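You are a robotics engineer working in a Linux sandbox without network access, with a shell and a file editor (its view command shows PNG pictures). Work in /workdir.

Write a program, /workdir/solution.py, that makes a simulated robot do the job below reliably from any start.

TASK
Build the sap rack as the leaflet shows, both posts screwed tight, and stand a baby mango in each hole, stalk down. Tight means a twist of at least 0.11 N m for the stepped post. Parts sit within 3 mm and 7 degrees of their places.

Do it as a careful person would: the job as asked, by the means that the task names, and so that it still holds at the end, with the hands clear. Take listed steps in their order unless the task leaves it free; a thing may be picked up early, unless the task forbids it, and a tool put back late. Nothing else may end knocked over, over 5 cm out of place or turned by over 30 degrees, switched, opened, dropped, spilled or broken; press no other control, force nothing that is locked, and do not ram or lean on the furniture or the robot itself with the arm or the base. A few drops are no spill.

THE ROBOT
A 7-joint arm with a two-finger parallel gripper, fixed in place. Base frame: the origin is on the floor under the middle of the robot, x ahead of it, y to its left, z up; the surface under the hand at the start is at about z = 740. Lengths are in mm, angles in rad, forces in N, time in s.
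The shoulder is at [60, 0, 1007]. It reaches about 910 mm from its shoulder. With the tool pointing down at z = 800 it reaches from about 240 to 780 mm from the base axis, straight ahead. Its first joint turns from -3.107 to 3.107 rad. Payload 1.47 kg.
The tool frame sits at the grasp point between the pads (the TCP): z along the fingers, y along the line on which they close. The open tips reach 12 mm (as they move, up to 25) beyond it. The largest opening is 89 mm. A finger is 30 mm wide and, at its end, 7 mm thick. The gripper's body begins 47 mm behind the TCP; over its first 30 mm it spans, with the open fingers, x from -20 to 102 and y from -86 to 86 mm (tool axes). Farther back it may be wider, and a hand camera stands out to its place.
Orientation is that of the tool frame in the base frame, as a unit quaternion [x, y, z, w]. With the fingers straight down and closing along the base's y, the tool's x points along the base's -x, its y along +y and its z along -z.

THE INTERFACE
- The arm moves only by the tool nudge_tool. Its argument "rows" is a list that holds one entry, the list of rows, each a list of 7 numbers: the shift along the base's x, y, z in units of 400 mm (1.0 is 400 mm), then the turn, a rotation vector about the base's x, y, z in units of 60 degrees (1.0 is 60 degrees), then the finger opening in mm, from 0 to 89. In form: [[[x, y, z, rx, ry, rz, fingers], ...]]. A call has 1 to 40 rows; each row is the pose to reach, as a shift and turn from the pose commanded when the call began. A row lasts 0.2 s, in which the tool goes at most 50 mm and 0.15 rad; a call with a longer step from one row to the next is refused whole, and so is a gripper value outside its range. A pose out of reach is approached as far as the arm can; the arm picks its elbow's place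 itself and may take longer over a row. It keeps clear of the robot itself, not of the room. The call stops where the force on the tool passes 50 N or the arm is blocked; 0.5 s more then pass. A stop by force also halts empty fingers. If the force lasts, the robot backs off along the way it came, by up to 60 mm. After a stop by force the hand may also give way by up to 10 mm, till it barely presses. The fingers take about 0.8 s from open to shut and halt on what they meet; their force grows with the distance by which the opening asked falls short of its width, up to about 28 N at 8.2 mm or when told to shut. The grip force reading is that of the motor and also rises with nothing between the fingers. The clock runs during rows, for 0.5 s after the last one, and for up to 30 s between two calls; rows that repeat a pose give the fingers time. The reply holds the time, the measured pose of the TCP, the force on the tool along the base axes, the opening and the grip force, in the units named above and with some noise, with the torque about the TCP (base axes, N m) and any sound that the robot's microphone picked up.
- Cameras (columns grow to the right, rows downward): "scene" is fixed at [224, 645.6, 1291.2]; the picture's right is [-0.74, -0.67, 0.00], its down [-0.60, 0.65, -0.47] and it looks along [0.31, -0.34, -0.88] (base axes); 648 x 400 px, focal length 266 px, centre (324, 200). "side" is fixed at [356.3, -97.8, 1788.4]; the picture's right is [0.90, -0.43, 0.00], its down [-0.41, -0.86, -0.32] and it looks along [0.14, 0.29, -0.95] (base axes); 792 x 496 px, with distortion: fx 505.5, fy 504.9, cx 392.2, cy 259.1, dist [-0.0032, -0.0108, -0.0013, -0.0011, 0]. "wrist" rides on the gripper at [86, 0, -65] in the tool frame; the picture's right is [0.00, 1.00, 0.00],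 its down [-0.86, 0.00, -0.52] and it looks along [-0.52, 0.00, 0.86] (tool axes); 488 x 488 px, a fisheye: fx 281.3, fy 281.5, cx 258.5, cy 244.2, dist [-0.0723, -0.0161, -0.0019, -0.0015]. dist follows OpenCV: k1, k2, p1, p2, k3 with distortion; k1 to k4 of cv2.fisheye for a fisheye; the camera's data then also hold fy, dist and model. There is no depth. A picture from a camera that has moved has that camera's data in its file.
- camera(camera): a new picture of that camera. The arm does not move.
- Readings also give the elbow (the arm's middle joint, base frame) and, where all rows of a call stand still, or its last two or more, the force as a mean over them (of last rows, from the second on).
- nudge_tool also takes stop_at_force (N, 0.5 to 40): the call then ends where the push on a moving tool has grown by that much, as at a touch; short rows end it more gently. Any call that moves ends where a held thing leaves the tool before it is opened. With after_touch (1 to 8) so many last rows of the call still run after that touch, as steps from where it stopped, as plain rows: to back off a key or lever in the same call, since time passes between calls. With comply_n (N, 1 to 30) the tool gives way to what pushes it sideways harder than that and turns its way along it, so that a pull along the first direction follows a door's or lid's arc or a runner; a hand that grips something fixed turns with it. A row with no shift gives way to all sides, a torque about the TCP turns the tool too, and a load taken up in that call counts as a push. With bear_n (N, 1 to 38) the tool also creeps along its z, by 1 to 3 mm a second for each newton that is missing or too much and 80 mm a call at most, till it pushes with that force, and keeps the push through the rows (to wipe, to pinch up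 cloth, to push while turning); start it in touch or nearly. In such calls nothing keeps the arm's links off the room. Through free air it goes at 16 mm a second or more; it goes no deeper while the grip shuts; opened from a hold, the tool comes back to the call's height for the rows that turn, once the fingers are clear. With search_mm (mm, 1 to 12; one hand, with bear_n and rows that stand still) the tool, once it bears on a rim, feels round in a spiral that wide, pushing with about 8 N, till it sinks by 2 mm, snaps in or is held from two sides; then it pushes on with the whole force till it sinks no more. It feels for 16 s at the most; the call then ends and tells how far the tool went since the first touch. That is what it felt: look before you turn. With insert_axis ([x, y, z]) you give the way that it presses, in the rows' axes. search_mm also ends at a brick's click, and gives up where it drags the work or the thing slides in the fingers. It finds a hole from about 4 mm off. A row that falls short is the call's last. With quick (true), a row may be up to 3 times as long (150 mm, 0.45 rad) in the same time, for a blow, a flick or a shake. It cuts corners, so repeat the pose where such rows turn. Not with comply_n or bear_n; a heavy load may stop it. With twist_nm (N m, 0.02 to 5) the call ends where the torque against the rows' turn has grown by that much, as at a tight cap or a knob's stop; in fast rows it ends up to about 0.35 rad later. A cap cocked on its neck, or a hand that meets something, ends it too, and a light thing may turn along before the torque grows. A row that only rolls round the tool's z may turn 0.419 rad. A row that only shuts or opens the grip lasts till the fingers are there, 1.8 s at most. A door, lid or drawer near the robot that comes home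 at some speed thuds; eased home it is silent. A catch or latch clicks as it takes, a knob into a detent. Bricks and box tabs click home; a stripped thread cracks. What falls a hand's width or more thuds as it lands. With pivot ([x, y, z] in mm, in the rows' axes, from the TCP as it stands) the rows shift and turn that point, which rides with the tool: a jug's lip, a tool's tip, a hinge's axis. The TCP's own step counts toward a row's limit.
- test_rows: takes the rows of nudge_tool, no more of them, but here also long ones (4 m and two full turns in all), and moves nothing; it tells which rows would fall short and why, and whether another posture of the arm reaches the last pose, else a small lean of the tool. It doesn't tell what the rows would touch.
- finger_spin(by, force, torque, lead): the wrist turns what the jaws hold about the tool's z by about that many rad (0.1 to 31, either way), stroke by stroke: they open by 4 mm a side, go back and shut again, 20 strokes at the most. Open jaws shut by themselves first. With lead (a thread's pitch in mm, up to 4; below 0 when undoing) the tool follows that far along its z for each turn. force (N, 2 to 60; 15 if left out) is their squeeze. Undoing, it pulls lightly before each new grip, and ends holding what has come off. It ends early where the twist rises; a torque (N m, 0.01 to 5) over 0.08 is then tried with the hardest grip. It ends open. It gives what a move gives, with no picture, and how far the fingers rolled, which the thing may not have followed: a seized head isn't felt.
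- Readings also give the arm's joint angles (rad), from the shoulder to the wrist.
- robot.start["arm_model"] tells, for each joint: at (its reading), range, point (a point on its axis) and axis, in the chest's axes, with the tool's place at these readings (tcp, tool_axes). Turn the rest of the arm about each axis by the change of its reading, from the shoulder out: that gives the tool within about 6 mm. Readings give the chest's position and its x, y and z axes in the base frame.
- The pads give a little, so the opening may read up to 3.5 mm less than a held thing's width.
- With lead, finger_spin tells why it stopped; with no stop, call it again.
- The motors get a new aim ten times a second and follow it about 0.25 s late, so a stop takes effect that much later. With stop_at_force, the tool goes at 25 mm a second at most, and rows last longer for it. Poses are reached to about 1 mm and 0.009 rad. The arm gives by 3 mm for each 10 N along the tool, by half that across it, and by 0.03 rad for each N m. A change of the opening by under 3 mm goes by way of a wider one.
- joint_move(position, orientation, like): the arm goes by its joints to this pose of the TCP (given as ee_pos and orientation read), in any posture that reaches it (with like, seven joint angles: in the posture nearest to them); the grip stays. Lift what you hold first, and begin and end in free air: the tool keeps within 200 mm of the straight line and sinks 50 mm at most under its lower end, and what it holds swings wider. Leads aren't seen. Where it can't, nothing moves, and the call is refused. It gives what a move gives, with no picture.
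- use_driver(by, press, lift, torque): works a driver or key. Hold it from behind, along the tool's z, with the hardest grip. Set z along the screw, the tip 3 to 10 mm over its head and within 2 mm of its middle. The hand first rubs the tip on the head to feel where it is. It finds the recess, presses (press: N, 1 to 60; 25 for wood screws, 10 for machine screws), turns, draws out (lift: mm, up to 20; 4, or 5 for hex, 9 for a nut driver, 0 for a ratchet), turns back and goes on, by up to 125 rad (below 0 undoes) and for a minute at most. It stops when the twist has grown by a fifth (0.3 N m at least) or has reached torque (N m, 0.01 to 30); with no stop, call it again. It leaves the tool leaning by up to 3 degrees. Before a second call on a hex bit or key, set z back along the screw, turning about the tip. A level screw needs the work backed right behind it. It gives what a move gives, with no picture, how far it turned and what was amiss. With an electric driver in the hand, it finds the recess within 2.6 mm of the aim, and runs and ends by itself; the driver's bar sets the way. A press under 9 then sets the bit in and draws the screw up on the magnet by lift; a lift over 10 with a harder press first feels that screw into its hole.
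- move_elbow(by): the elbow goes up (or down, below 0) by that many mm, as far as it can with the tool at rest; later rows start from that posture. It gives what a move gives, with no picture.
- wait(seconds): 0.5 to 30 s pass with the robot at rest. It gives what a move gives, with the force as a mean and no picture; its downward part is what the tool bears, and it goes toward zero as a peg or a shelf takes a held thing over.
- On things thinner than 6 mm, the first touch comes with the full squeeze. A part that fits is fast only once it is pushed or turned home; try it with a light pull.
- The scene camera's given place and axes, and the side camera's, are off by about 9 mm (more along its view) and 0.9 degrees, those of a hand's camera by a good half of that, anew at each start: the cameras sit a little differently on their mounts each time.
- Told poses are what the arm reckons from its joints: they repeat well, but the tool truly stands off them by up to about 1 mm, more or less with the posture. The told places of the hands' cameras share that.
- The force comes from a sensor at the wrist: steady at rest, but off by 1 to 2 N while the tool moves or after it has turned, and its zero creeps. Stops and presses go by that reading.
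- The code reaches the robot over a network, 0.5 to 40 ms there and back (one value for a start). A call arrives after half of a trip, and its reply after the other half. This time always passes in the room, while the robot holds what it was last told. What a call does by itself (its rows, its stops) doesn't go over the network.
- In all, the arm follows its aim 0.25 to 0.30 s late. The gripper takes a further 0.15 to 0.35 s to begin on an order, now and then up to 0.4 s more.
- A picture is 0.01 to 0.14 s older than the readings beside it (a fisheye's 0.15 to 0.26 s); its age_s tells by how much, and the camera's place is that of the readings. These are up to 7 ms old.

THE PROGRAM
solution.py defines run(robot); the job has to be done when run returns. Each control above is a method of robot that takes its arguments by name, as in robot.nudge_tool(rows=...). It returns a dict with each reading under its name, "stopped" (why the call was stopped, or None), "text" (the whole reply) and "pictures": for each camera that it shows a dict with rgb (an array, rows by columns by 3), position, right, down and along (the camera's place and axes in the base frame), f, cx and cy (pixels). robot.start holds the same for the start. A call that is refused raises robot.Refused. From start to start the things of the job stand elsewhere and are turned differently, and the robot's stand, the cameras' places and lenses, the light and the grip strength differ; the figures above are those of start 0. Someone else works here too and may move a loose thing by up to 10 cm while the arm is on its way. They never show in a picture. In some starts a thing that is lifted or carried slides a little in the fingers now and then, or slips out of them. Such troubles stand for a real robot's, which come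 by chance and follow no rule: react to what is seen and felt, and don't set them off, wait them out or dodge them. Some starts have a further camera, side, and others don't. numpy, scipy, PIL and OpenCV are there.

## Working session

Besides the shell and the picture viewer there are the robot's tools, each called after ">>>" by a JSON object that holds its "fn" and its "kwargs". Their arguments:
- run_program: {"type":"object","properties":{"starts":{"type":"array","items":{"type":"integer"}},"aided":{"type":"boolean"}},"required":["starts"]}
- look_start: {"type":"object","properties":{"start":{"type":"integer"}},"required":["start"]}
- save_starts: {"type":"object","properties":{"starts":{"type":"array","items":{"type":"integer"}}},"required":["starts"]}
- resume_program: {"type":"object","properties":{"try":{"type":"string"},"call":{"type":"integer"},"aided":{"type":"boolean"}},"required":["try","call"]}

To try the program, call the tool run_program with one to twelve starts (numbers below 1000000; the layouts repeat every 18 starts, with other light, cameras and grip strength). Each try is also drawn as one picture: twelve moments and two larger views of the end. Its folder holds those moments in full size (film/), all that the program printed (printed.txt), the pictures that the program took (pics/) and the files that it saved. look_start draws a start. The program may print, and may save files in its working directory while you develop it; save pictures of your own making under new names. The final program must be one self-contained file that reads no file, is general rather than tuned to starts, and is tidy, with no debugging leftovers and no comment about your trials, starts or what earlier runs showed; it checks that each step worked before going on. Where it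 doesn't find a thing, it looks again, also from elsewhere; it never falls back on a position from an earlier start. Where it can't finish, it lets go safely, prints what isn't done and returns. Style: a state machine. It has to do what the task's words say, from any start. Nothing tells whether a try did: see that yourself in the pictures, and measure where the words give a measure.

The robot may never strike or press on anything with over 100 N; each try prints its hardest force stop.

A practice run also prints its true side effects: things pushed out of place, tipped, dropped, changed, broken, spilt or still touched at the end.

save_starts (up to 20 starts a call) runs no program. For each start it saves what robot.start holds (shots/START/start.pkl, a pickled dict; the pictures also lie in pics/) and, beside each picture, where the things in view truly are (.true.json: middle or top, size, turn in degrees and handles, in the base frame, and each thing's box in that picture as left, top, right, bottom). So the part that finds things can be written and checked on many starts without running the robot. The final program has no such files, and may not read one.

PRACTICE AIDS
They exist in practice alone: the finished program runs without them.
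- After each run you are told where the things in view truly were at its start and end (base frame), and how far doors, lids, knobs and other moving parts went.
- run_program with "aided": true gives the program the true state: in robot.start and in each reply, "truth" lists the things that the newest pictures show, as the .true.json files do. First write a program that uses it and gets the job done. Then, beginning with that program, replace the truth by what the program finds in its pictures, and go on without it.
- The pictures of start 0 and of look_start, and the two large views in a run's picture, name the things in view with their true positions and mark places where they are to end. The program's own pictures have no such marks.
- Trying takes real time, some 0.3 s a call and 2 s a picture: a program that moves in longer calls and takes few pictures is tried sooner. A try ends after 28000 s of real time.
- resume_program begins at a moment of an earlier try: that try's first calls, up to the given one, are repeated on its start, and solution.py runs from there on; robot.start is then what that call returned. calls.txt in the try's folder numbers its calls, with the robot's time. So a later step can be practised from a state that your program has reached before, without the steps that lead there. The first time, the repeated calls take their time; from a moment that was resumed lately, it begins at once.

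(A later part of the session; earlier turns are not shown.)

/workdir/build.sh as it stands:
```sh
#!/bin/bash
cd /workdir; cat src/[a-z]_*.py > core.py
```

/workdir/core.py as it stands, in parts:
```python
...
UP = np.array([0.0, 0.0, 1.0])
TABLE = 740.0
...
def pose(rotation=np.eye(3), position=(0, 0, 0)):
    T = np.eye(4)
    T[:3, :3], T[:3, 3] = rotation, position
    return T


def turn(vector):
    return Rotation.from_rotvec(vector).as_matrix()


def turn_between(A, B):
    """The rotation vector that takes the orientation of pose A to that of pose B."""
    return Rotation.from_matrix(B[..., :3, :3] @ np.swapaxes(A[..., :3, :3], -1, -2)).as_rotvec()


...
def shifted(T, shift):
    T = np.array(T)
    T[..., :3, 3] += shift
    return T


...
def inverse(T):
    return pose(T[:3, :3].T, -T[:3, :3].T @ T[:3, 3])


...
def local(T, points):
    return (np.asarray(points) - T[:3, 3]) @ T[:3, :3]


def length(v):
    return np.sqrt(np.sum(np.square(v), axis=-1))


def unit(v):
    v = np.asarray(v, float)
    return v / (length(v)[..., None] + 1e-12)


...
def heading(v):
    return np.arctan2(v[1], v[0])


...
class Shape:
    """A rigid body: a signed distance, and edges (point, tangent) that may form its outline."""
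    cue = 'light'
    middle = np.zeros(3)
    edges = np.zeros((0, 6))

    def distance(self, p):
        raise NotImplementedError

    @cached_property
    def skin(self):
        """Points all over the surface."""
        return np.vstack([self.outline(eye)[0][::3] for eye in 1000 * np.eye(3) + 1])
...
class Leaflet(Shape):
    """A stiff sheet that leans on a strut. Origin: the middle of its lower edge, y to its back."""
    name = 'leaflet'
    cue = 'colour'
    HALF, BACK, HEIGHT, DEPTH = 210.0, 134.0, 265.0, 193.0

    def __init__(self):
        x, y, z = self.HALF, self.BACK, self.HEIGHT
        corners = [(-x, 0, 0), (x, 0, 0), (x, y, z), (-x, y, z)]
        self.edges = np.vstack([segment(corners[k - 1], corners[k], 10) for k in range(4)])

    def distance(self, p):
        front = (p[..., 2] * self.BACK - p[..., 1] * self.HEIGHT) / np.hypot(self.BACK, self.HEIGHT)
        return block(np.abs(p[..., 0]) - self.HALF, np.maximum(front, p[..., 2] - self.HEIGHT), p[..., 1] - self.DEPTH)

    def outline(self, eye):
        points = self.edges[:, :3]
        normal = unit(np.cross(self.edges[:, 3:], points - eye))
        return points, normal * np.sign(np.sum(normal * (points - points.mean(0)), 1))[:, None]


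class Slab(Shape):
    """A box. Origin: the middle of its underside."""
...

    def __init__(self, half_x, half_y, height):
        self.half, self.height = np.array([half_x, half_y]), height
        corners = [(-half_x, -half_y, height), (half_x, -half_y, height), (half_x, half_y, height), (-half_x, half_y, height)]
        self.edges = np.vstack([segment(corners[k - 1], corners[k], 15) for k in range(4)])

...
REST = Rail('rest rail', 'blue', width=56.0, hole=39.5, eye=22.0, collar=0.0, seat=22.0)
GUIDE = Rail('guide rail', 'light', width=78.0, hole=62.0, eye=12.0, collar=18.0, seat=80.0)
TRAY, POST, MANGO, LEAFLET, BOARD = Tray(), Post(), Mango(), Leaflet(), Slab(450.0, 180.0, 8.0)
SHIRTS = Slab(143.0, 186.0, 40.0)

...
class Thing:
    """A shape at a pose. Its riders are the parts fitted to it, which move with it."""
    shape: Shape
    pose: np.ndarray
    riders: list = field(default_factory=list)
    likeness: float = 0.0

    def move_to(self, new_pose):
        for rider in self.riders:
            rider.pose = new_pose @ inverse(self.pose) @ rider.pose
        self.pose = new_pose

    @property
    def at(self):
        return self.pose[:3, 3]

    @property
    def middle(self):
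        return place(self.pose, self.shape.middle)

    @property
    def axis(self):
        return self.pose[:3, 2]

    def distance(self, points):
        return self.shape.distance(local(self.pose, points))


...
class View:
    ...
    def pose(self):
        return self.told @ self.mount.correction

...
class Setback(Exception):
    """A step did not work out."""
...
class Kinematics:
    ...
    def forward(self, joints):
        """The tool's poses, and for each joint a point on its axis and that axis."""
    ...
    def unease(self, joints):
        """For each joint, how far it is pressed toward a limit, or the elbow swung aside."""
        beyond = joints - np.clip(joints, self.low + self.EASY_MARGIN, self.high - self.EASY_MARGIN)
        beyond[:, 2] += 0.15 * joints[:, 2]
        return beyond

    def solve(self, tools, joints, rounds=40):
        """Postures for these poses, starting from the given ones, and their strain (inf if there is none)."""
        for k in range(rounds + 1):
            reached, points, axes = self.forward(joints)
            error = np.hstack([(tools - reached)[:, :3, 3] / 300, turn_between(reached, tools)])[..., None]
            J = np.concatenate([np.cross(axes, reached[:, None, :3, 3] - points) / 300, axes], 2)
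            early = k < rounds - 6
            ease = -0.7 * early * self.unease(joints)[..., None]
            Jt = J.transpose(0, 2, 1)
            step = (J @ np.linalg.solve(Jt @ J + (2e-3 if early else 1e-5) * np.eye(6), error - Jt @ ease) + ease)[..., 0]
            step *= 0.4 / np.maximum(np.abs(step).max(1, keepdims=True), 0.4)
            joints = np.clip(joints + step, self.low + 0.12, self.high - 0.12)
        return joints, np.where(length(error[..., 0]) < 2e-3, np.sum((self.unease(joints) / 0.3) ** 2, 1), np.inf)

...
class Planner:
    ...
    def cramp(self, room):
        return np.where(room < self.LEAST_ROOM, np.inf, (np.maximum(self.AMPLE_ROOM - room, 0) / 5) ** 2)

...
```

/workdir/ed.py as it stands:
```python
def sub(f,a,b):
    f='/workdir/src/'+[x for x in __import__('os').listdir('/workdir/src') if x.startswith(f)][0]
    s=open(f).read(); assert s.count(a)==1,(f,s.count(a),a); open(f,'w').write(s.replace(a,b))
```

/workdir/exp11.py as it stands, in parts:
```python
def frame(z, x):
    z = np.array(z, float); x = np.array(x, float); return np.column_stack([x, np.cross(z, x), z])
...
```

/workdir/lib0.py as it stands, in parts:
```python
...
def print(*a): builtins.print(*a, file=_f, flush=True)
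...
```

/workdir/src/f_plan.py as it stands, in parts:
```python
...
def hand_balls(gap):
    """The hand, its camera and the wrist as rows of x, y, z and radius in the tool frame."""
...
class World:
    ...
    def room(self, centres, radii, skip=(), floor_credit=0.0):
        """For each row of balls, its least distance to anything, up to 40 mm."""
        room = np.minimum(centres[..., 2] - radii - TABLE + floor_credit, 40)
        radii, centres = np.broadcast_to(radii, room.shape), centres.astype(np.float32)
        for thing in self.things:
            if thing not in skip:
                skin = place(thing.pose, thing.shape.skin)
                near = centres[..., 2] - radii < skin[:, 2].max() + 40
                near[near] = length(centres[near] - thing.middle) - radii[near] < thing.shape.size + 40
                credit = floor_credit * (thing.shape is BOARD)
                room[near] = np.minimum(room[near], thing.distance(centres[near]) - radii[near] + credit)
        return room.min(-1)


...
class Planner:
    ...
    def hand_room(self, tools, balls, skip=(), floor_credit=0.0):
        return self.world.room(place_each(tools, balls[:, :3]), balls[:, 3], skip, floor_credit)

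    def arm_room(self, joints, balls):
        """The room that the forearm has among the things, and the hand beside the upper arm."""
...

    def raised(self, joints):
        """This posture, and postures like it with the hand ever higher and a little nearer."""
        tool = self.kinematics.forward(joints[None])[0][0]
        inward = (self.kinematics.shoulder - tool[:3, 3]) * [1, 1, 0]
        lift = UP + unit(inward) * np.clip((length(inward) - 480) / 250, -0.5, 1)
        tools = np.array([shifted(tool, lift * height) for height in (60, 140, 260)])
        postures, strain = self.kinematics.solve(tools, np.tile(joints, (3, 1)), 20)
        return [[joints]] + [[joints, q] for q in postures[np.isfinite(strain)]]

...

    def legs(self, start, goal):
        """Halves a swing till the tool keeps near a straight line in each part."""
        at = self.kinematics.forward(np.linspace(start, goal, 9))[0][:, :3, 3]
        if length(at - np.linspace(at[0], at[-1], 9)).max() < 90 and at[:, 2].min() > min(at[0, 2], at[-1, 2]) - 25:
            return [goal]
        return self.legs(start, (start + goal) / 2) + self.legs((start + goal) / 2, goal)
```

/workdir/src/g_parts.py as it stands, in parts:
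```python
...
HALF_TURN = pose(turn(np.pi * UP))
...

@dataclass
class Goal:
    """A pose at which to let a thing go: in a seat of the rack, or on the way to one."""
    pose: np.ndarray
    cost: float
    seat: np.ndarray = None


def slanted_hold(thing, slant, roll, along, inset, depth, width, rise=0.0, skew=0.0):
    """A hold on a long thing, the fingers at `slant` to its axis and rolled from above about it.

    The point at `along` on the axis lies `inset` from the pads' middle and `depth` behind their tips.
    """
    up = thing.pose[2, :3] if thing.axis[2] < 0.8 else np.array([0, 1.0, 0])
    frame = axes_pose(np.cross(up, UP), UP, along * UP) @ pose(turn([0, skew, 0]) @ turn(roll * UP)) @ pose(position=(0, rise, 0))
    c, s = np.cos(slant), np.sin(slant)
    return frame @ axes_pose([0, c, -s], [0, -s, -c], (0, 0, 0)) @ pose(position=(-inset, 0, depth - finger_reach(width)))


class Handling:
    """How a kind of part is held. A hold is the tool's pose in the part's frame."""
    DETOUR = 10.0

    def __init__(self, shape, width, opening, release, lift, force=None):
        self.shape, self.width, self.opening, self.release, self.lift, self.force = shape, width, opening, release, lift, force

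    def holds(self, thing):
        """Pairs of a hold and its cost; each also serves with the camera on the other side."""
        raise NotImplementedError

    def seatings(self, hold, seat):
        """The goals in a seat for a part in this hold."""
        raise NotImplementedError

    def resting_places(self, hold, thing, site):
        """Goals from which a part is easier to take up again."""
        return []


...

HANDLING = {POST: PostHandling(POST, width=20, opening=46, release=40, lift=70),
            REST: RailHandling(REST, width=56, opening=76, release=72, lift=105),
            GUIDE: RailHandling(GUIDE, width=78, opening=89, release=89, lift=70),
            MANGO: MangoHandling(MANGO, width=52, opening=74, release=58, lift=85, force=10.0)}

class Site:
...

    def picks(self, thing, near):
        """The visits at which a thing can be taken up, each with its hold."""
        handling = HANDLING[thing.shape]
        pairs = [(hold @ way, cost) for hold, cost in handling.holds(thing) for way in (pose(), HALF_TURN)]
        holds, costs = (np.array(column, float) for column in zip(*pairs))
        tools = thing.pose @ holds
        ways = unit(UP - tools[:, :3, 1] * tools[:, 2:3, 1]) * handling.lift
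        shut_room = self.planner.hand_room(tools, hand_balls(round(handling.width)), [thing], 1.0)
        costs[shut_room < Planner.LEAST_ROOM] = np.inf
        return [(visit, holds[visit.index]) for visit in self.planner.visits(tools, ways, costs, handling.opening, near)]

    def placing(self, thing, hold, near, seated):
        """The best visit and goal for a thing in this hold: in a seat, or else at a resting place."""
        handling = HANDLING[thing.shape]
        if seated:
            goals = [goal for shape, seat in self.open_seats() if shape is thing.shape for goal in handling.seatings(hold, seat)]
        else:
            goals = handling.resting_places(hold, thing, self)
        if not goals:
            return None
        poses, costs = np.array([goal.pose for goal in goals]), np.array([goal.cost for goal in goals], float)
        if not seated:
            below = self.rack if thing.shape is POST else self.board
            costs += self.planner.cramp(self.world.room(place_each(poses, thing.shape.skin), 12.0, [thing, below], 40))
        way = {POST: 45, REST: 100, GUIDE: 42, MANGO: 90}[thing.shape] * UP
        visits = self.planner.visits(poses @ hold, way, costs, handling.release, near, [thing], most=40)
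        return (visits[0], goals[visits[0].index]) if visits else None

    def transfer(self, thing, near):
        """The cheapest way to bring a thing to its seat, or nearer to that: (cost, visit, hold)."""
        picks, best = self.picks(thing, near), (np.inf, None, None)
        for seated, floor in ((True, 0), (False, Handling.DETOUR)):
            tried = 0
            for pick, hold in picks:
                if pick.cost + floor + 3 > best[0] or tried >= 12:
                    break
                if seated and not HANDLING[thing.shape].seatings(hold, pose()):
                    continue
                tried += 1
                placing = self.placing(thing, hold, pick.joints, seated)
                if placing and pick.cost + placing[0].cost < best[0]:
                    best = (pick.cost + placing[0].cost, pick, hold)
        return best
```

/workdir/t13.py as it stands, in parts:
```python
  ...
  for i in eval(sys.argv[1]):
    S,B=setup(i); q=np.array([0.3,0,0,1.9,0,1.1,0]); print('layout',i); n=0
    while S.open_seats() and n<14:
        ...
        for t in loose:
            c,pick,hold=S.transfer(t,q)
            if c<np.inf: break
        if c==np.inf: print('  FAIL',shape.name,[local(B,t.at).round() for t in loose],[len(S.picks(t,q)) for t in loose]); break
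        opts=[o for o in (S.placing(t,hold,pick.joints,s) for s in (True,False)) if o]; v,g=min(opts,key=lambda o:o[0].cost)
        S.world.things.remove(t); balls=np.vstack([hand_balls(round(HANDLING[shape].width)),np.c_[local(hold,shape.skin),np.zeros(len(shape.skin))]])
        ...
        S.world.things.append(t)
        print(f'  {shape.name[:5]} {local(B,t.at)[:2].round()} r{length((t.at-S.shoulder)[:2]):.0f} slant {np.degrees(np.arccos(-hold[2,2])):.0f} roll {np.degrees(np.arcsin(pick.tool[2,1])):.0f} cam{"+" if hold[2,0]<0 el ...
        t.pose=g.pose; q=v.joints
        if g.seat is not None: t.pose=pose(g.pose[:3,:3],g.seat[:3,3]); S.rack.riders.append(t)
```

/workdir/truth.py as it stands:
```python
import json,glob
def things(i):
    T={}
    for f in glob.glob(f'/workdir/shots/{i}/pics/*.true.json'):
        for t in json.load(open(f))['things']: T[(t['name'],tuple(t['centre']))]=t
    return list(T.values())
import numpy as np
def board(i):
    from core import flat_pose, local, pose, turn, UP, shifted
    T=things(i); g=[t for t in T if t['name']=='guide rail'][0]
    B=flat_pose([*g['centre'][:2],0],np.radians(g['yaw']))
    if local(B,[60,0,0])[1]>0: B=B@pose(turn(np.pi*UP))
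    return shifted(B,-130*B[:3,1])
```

```bash
cd /workdir; python3 - <<'EOF'
from ed import sub
sub('e','''    def solve(self, tools, joints, rounds=40):
        """Postures for these poses, starting from the given ones, and their strain (inf if there is none)."""
        for k in range(rounds + 1):
            reached, points, axes = self.forward(joints)
            error = np.hstack([(tools - reached)[:, :3, 3] / 300, turn_between(reached, tools)])[..., None]
            J = np.concatenate([np.cross(axes, reached[:, None, :3, 3] - points) / 300, axes], 2)
            early = k < rounds - 6
            ease = -0.7 * early * self.unease(joints)[..., None]
''','''    def solve(self, tools, joints, rounds=40, turned=1.0):
        """Postures for these poses, starting from the given ones, and their strain (inf if there is none).

        With `turned` at 0 only the positions count.
        """
        for k in range(rounds + 1):
            reached, points, axes = self.forward(joints)
            error = np.hstack([(tools - reached)[:, :3, 3] / 300, turned * turn_between(reached, tools)])[..., None]
            J = np.concatenate([np.cross(axes, reached[:, None, :3, 3] - points) / 300, turned * axes], 2)
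            early = k < rounds - 6
            ease = -0.7 * early * turned * self.unease(joints)[..., None]
''')
sub('b',"    likeness: float = 0.0\n","    likeness: float = 0.0\n    setbacks: int = 0\n")
sub('b',"    cue = 'light'\n    middle","    cue = 'light'\n    berth = 0.0\n    middle")
sub('b',"    name = 'leaflet'\n    cue = 'colour'\n","    name = 'leaflet'\n    cue = 'colour'\n    berth = 15.0\n")
sub('b','''    def __init__(self, half_x, half_y, height):
        self.half, self.height = np.array([half_x, half_y]), height
''','''    def __init__(self, half_x, half_y, height, berth=0.0):
        self.half, self.height, self.berth = np.array([half_x, half_y]), height, berth
''')
sub('b',"Slab(143.0, 186.0, 40.0)","Slab(143.0, 186.0, 40.0, berth=6.0)")
sub('f',"                credit = floor_credit * (thing.shape is BOARD)\n","                credit = floor_credit * (thing.shape is BOARD) - thing.shape.berth\n")
s=open('src/f_plan.py').read(); a=s.index("    def raised(self"); b=s.index("    def legs(self")
s=s[:a]+'''    def arcs(self, start, goal):
        """Ever higher ways from one posture to another, each a list of postures."""
        yield [start, goal]
        postures = np.linspace(start, goal, int(np.abs(goal - start).max() / 1.1) + 2)
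        tools = self.kinematics.forward(postures)[0]
        ends = tools[[0, -1], :3, 3] - self.kinematics.shoulder * [1, 1, 0]
        radius, bearing, z = np.linspace(*[(length(at[:2]), heading(at), at[2]) for at in ends], len(postures)).T
        for height, farthest in itertools.product(TABLE + np.array([150, 185, 220, 270, 340, 430]), (680, 540, 420)):
            out = np.clip(radius, 330, farthest)
            targets = np.column_stack([out * np.cos(bearing), out * np.sin(bearing), np.maximum(z, height)])
            targets[:, :2] += self.kinematics.shoulder[:2]
            moves = targets - tools[:, :3, 3]
            raised = self.kinematics.solve(shifted(tools, moves), postures, 12, turned=0)[0]
            yield [start, *raised[1:-1], goal]
            yield [start, *raised[int(length(moves[0]) < 15):len(raised) - int(length(moves[-1]) < 15)], goal]

    def route(self, start, goal, balls):
        """Postures to swing through from one posture to another, as low as is safe."""
        best = (-np.inf, None)
        for corners in self.arcs(start, goal):
            path = np.vstack([np.linspace(a, b, int(np.abs(b - a).max() / 0.04) + 3) for a, b in zip(corners, corners[1:])])
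            tools = self.kinematics.forward(path)[0]
            room = np.minimum(self.hand_room(tools, balls), self.arm_room(path, balls))
            from_ends = [room[k] + 0.2 * length(tools[:, :3, 3] - tools[k, :3, 3]) for k in (0, -1)]
            spare = np.min(room - np.minimum(self.TRAVEL_ROOM, np.minimum(*from_ends)))
            best = max(best, (spare, corners), key=lambda pair: pair[0])
            if spare > -3:
                break
        if best[0] < -12:
            raise Setback('there is no clear way for the arm')
        return [q for a, b in zip(best[1], best[1][1:]) for q in self.legs(a, b)]

'''+s[b:]
open('src/f_plan.py','w').write(s)
sub('g',"release=72, lift=105)","release=72, lift=125, drop=110)")
sub('g',"release=89, lift=70)","release=89, lift=70, drop=50)")
sub('g',"release=40, lift=70)","release=40, lift=70, drop=45)")
sub('g',"lift=85, force=10.0)","lift=85, drop=90, force=10.0)")
sub('g','''class Handling:
    """How a kind of part is held. A hold is the tool's pose in the part's frame."""
    DETOUR = 10.0

    def __init__(self, shape, width, opening, release, lift, force=None):
        self.shape, self.width, self.opening, self.release, self.lift, self.force = shape, width, opening, release, lift, force
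''','''@dataclass
class Handling:
    """How a kind of part is held. A hold is the tool's pose in the part's frame."""
    width: float            # of the part between the pads
    opening: float          # of the fingers on the way to it
    release: float          # of the fingers when they let go
    lift: float             # the straight way up from where it lies
    drop: float             # the straight way down to its goal
    force: float = None     # of the grip, if the part cannot bear the full one
    DETOUR = 10.0
''')
s=open('src/g_parts.py').read()
for k in ('POST','REST','GUIDE','MANGO'): s=s.replace(f"Handling({k}, width","Handling(width")
s=s.replace('''        way = {POST: 45, REST: 100, GUIDE: 42, MANGO: 90}[thing.shape] * UP
        visits = self.planner.visits(poses @ hold, way, costs''','''        visits = self.planner.visits(poses @ hold, handling.drop * UP, costs''')
s=s.replace('''    def seatings(self, hold, seat):
        """The goals in''','''    def tugs(self, thing):
        """Like holds, but good enough only to draw the part along the table."""
        return []

    def seatings(self, hold, seat):
        """The goals in''')
s=s.replace('''    def seatings(self, hold, seat):
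        if hold[2, 2] > 0:''','''    def tugs(self, thing):
        return [(slanted_hold(thing, slant, roll, along, 7 * np.sign(np.cos(slant)), 8.5, self.width, rise, skew),
                 4 * abs(roll) + 5 * abs(skew) + abs(along + 5) / 15 + rise / 3)
                for slant in degrees(35, 50, 65, 80, 100, 115, 130, 145) for roll in degrees(*range(-30, 31, 10))
                for skew in degrees(*range(-36, 37, 12)) for along in (-25, -5, 15) for rise in (0, 3, 6)]

    def seatings(self, hold, seat):
        if hold[2, 2] > 0:''')
a=s.index("    def picks(self"); b=s.index("    def placing(self")
s=s[:a]+'''    def picks(self, thing, holds, opening, near):
        """The visits at which a thing can be gripped in one of these holds."""
        handling = HANDLING[thing.shape]
        pairs = [(thing.pose @ hold @ way, cost) for hold, cost in holds for way in (pose(), HALF_TURN)]
        if not pairs:
            return []
        tools, costs = (np.array(column, float) for column in zip(*pairs))
        ways = unit(UP - tools[:, :3, 1] * tools[:, 2:3, 1]) * handling.lift
        shut_room = self.planner.hand_room(tools, hand_balls(round(handling.width)), [thing], 1.0)
        costs[shut_room < Planner.LEAST_ROOM] = np.inf
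        return self.planner.visits(tools, ways, costs, opening, near)

'''+s[b:]
a=s.index("    def transfer(self")
s=s[:a]+'''    def transfer(self, thing, near):
        """The cheapest way to bring a thing to its seat, or else nearer to that; None if there is none."""
        handling = HANDLING[thing.shape]
        picks, best = self.picks(thing, handling.holds(thing), handling.opening, near), None
        for seated, least in ((True, 3), (False, Handling.DETOUR)):
            holds = [(pick, inverse(thing.pose) @ pick.tool) for pick in picks]
            for pick, hold in [pair for pair in holds if not seated or handling.seatings(pair[1], pose())][:12]:
                if best and pick.cost + least > best.cost:
                    break
                placing = self.placing(thing, hold, pick.joints, seated)
                if placing and (not best or pick.cost + placing[0].cost < best.cost):
                    best = Transfer(thing, pick, hold, handling.opening, pick.cost + placing[0].cost)
        return best or self.haul(thing, near)

    def haul(self, thing, near):
        """A way to draw a thing along the table toward the robot."""
        inward = unit((self.shoulder - thing.at) * [1, 1, 0])
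        pulls = [turn(side * UP) @ inward * far + 11 * UP for far in (110, 70) for side in degrees(0, 25, -25, 50, -50)]
        for pick in self.picks(thing, HANDLING[thing.shape].tugs(thing), 84, near)[:10]:
            hold = inverse(thing.pose) @ pick.tool
            for pull in pulls:
                tools = np.array([shifted(pick.tool, pull * share + 11 * UP * (1 - share)) for share in (0.3, 0.6, 1)])
                if self.planner.hand_room(tools, loaded_balls(thing.shape, hold, 84), [thing, self.board]).min() > 5:
                    return Transfer(thing, pick, hold, 84, pick.cost + 3 * Handling.DETOUR, pull)
        return None
'''
s=s.replace('''def slanted_hold(''','''@dataclass
class Transfer:
    """How to take hold of a thing, and the pull on it if it is only to be drawn along."""
    thing: Thing
    pick: Visit
    hold: np.ndarray
    opening: float
    cost: float
    pull: np.ndarray = None


def loaded_balls(shape, hold, gap):
    """The hand together with a thing in it."""
    return np.vstack([hand_balls(round(gap)), np.column_stack([local(hold, shape.skin), np.ones(len(shape.skin))])])


def slanted_hold(''',1)
open('src/g_parts.py','w').write(s)
s=open('t13.py').read()
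s=s.replace('''            c,pick,hold=S.transfer(t,q)
            if c<np.inf: break
        if c==np.inf: print('  FAIL',shape.name,[local(B,t.at).round() for t in loose],[len(S.picks(t,q)) for t in loose]); break
''','''            X=S.transfer(t,q)
            if X: break
        if not X: print('  FAIL',shape.name,[local(B,t.at).round() for t in loose]); break
        pick,hold=X.pick,X.hold
        if X.pull is not None: t.pose=shifted(t.pose,X.pull*[1,1,0]+[0,0,771-t.at[2]]); out+=f' | HAUL {pick.cost:.0f}'; continue
''').replace("print('layout',i); n=0","out=f'{i}:'; n=0")
a=s.index("        print(f'  {shape.name[:5]}"); b=s.index("        t.pose=g.pose")
s=s[:a]+'''        out+=f" | {shape.name.split()[-1][0]}{np.degrees(np.arccos(-hold[2,2])):.0f} {pick.cost+v.cost:.0f}{'' if g.seat is not None else 'S'} L{len(r)} {top:.0f}"\n'''+s[b:]+"    print(out)\n"
s=s.replace("n<14","n<16")
open('t13.py','w').write(s)
EOF
./build.sh; time (python3 t13.py "range(9)" > o1.txt &  python3 t13.py "range(9,18)" > o2.txt; wait); cat o1.txt o2.txt
```

```text
0: | p0 0 L1 867 | p25 11S L3 925 | p0 0 L1 867 | r0 0 L1 901 | r0 2 L2 899 | m66 4 L3 954 | m66 5 L5 954 | m66 5 L5 954 | m66 6 L2 954 | m125 13S L4 925 | m58 5 L4 955
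1: | p0 1 L1 867 | p0 0 L1 867 | r0 0 L1 901 | r0 2 L2 899 | m66 5 L3 960 | m74 6 L3 960 | m66 5 L3 960 | m66 5 L3 954 | m125 13S L4 925 | m105 11S L1 874 | m105 11S L1 874 | m105 11S L1 874 | m105 11S L1 874 | m105 11S L1 874 | m105 11S L1 874 | m105 11S L1 874
2: | p0 0 L2 890 | p45 11S L1 876 | p0 0 L1 867 | r0 0 L1 901 | r0 2 L2 899 | m66 4 L2 954 | m66 5 L5 954 | m66 5 L2 954 | m66 5 L3 954 | m125 14S L4 925 | m58 5 L3 955
3: | p0 0 L1 867 | p0 0 L1 867 | r0 1 L1 901 | r0 2 L2 899 | m66 5 L4 1144 | m50 7 L3 957 | m66 5 L3 954 | m66 5 L4 954 | m105 18S L3 890 | m58 5 L5 1010
4: | p0 0 L2 890 | p60 13S L4 890 | p0 0 L1 867 | r0 6 L1 905 | r0 2 L2 899 | m66 5 L3 954 | m58 6 L2 955 | m66 5 L2 954 | m66 5 L4 954 | m105 12S L5 890 | m58 5 L3 960
5: | p0 0 L1 867 | p60 12S L4 1080 | p0 0 L1 867 | r0 2 L1 901 | r0 2 L2 899 | m66 5 L4 954 | m66 5 L2 1010 | m66 5 L3 960 | m58 5 L4 985 | m105 21S L4 925 | m58 5 L3 1010
6: | p0 0 L1 867 | p0 0 L2 890 | r0 0 L1 901 | r0 2 L1 899 | m66 4 L2 954 | m66 5 L3 954 | m66 5 L5 954 | HAUL 10 | m66 5 L2 954 | HAUL 8 | m58 5 L1 955
7: | p0 0 L1 867 | p0 0 L1 867 | r0 0 L1 901 | r0 2 L2 899 | m66 4 L4 954 | m66 5 L5 954 | m66 5 L3 954 | m66 6 L2 954 | m125 13S L4 925 | m58 5 L4 955
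8: | p60 12S L2 890 | p0 0 L1 867 | p25 11S L3 900 | p0 0 L1 867 | r0 4 L1 901 | r0 2 L2 899 | m66 5 L3 954 | m58 6 L2 955 | m66 5 L4 1010 | m66 7 L3 954 | m105 12S L5 890 | m58 5 L3 960
9: | p0 0 L1 867 | p45 11S L1 863 | p0 0 L1 867 | r0 1 L1 901 | r0 2 L2 899 | m66 5 L5 954 | m66 5 L3 954 | m66 6 L2 1009 | m58 5 L2 956 | m105 12S L4 925 | m58 6 L3 960
10: | p0 0 L1 867 | p0 0 L1 867 | r0 1 L1 901 | r0 2 L2 899 | m66 4 L4 954 | m66 5 L4 954 | m66 5 L3 960 | m105 12S L1 874 | m50 6 L3 960 | HAUL 8 | m125 13S L4 960 | m50 6 L4 1010
11: | p0 0 L1 867 | p0 0 L1 867 | r0 2 L1 901 | r0 2 L2 899 | m66 6 L3 1080 | m66 5 L2 960 | m66 5 L2 960 | m66 6 L2 960 | m74 10 L1 959
12: | p0 0 L1 867 | p0 0 L1 867 | r0 0 L1 901 | r0 2 L1 899 | m66 4 L3 954 | m66 5 L3 954 | m66 5 L2 954 | m105 16S L1 876 | m66 5 L3 954 | m125 17S L5 925 | m66 4 L2 954
13: | p0 0 L1 867 | p60 12S L4 890 | p0 0 L1 867 | r0 0 L1 901 | r0 2 L2 899 | m66 4 L3 954 | m66 5 L2 954 | m66 5 L5 954 | m66 10 L2 954 | m105 13S L4 960 | m58 5 L3 955
14: | p0 0 L1 867 | p70 12S L4 890 | p0 0 L1 867 | r0 2 L1 905 | r0 2 L2 899 | m66 4 L3 954 | m66 5 L1 954 | m66 5 L2 954 | m74 11 L2 959 | m125 13S L4 925 | m66 5 L4 954
15: | p0 2 L1 867 | p0 0 L1 867 | r0 3 L1 901 | r0 2 L2 899 | m66 6 L3 1080 | m66 5 L2 960 | m66 5 L2 960 | m66 5 L3 954 | m74 11 L3 1010
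  FAIL stepped post [array([245., 245., 740.])]
16: | p135 29S L3 890 | p70 12S L2 890 | p0 0 L1 867
17: | p0 0 L1 867 | p45 11S L1 876 | p0 0 L1 867 | r0 1 L1 901 | r0 5 L2 907 | m66 4 L3 954 | m66 5 L5 954 | m66 5 L1 954 | m35 7 L3 960 | m58 9 L2 1099
real	1m56.722s
user	3m32.357s
sys	0m2.691s
```

```bash
cd /workdir; python3 - <<'EOF'
from ed import sub
sub('g','''            holds = [(pick, inverse(thing.pose) @ pick.tool) for pick in picks]
            for pick, hold in [pair for pair in holds if not seated or handling.seatings(pair[1], pose())][:12]:
                if best and pick.cost + least > best.cost:
                    break
                placing''','''            tried = []
            for pick in picks:
                hold = inverse(thing.pose) @ pick.tool
                if len(tried) > 20 or best and pick.cost + least > best.cost:
                    break
                if any(length(turn_between(hold, other)) < 0.1 for other in tried) or seated and not handling.seatings(hold, pose()):
                    continue
                tried.append(hold)
                placing''')
sub('g','''            costs += self.planner.cramp(''','''            costs += 8 * (length(poses[:, :3, 3] - thing.came_from) < 30)
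            costs += self.planner.cramp(''')
sub('b',"    setbacks: int = 0\n","    setbacks: int = 0\n    came_from: np.ndarray = 0.0\n")
EOF
sed -i 's/            X=S.transfer(t,q)/            t.came_from=t.at; X=S.transfer(t,q)/' t13.py; ./build.sh; python3 t13.py "[1]"; cat src/d_find.py | sed -n 100,145p
```

```text
1: | p0 1 L1 867 | p0 0 L1 867 | r0 0 L1 901 | r0 2 L2 899 | m66 5 L3 960 | m74 6 L3 960 | m66 5 L3 960 | m66 5 L3 954 | m125 13S L4 925 | m50 9 L3 957
    POST: [Stance(POST, pose(), (12, 45, 70), full_turn(1, 1), 16, 'dark', 1.0),
           Stance(POST, lying(0.103, 14.1) @ pose(position=(0, 0, -40)), (13,), full_turn(12), 64, 'dark', 0.7)],
}


def likeness(thing, views, others):
    """How well the pictures bear out a thing at its pose, from 0 to 1."""
    supports = [edge_support(thing, view, others) for view in views]
    return sum(share * count for share, count in supports) / max(sum(count for _, count in supports), 25)


def best_views(thing, views, others, count):
    """The pictures that show most of a thing, largest."""
    def worth(view):
        points = place(thing.pose, visible_outline(thing, view, others)[0])
        return np.sum(1 / length(points - view.pose[:3, 3]))
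    ranked = sorted(((worth(view), k) for k, view in enumerate(views)), reverse=True)
    return [views[k] for value, k in ranked[:count] if value > 0.2 * ranked[0][0]]


def resting_prior(thing):
    """Leaves a thing free to slide and turn on its surface, and a little to rock."""
    rock = {MANGO: 0.12, POST: 0.02, REST: 0.15, GUIDE: 0.05}.get(thing.shape, 0.004)
    return thing.pose, np.diag(1 / np.array([25, 25, 1 if thing.shape is TRAY else 5, rock, rock, 0.4]))


def settle(thing, views, others, reaches=(10, 5, 3, 2)):
    """Fits a resting thing, trying the ways round that look alike from afar. Gives its likeness."""
    views = best_views(thing, views, others, 3)
    ways = [thing.pose]
    if thing.shape is MANGO:
        ways += [thing.pose @ pose(turn(np.pi * UP))]
    if thing.shape in (MANGO, POST) and thing.axis[2] < 0.5:
        ways += [pose(turn(np.pi * UP) @ T[:3, :3], thing.middle - turn(np.pi * UP) @ T[:3, :3] @ thing.shape.middle) for T in ways]
    best = (-1, thing.pose)
    for way in ways:
        thing.pose = way
        fit([thing], views, [resting_prior(thing)], reaches, others)
        best = max(best, (likeness(thing, views, others), thing.pose), key=lambda pair: pair[0])
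        if best[0] > 0.85:
            break
    thing.pose = best[1]
    return best[0]
```

```bash
cd /workdir; cat t1.py; grep -l "dump(M.correction" t*.py; head -12 t7.py; head -c 1500 runs/010_start22/printed.txt
```

```text
from dev import *
for s in (22,24,28,30,32,35):
    D=load(f'runs/010_start{s}'); M=Mount(pose()); V=views_of(D,M,('calib',))
    T=[true_thing(t) for t in D['truth'] if 'rail' in t['name'] and t['tilt']==0]
    T0=[t.pose.copy() for t in T]; t0=time.time()
    fit(T,V,[held_near(t.pose,30,0.05) for t in T],(14,8,4,2,2),mount=M)
    print(s,mstr(M),[ (t.at-a[:3,3], np.degrees(turn_between(a,t.pose))) for t,a in zip(T,T0)],round(time.time()-t0,1))
    print('   ',[round(edge_support(t,v)[0],2) for t in T for v in V])
    if s==24:
        M.known=True; V=views_of(D,M,('calib',))
        A=[true_thing(t) for t in D['truth'] if 'rail' not in t['name']]
        grid([draw(v,T+[a for a in A if a]) for v in (V[0],V[2])],2)
t4.py
t5.py
t7.py
from shapefit import *
from tools import L
class M2(Mango):
    def __init__(s,th):
        s.WIDE,s.BEND=th[:5],th[5:10]; s.HALF=th[10]; s.FLATNESS=th[11]/54
        Mango.__init__(s)
th0=np.r_[Mango.WIDE,Mango.BEND,54.6,49]
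S=M2(th0)
def roll(t): return Thing(t.shape,t.pose@pose(turn(np.pi*UP)))
def best(t,V,others=(),prior=(4,.15,.3)):
    c=[]
    for q in (Thing(S,t.pose.copy()),roll(Thing(S,t.pose.copy()))):
```

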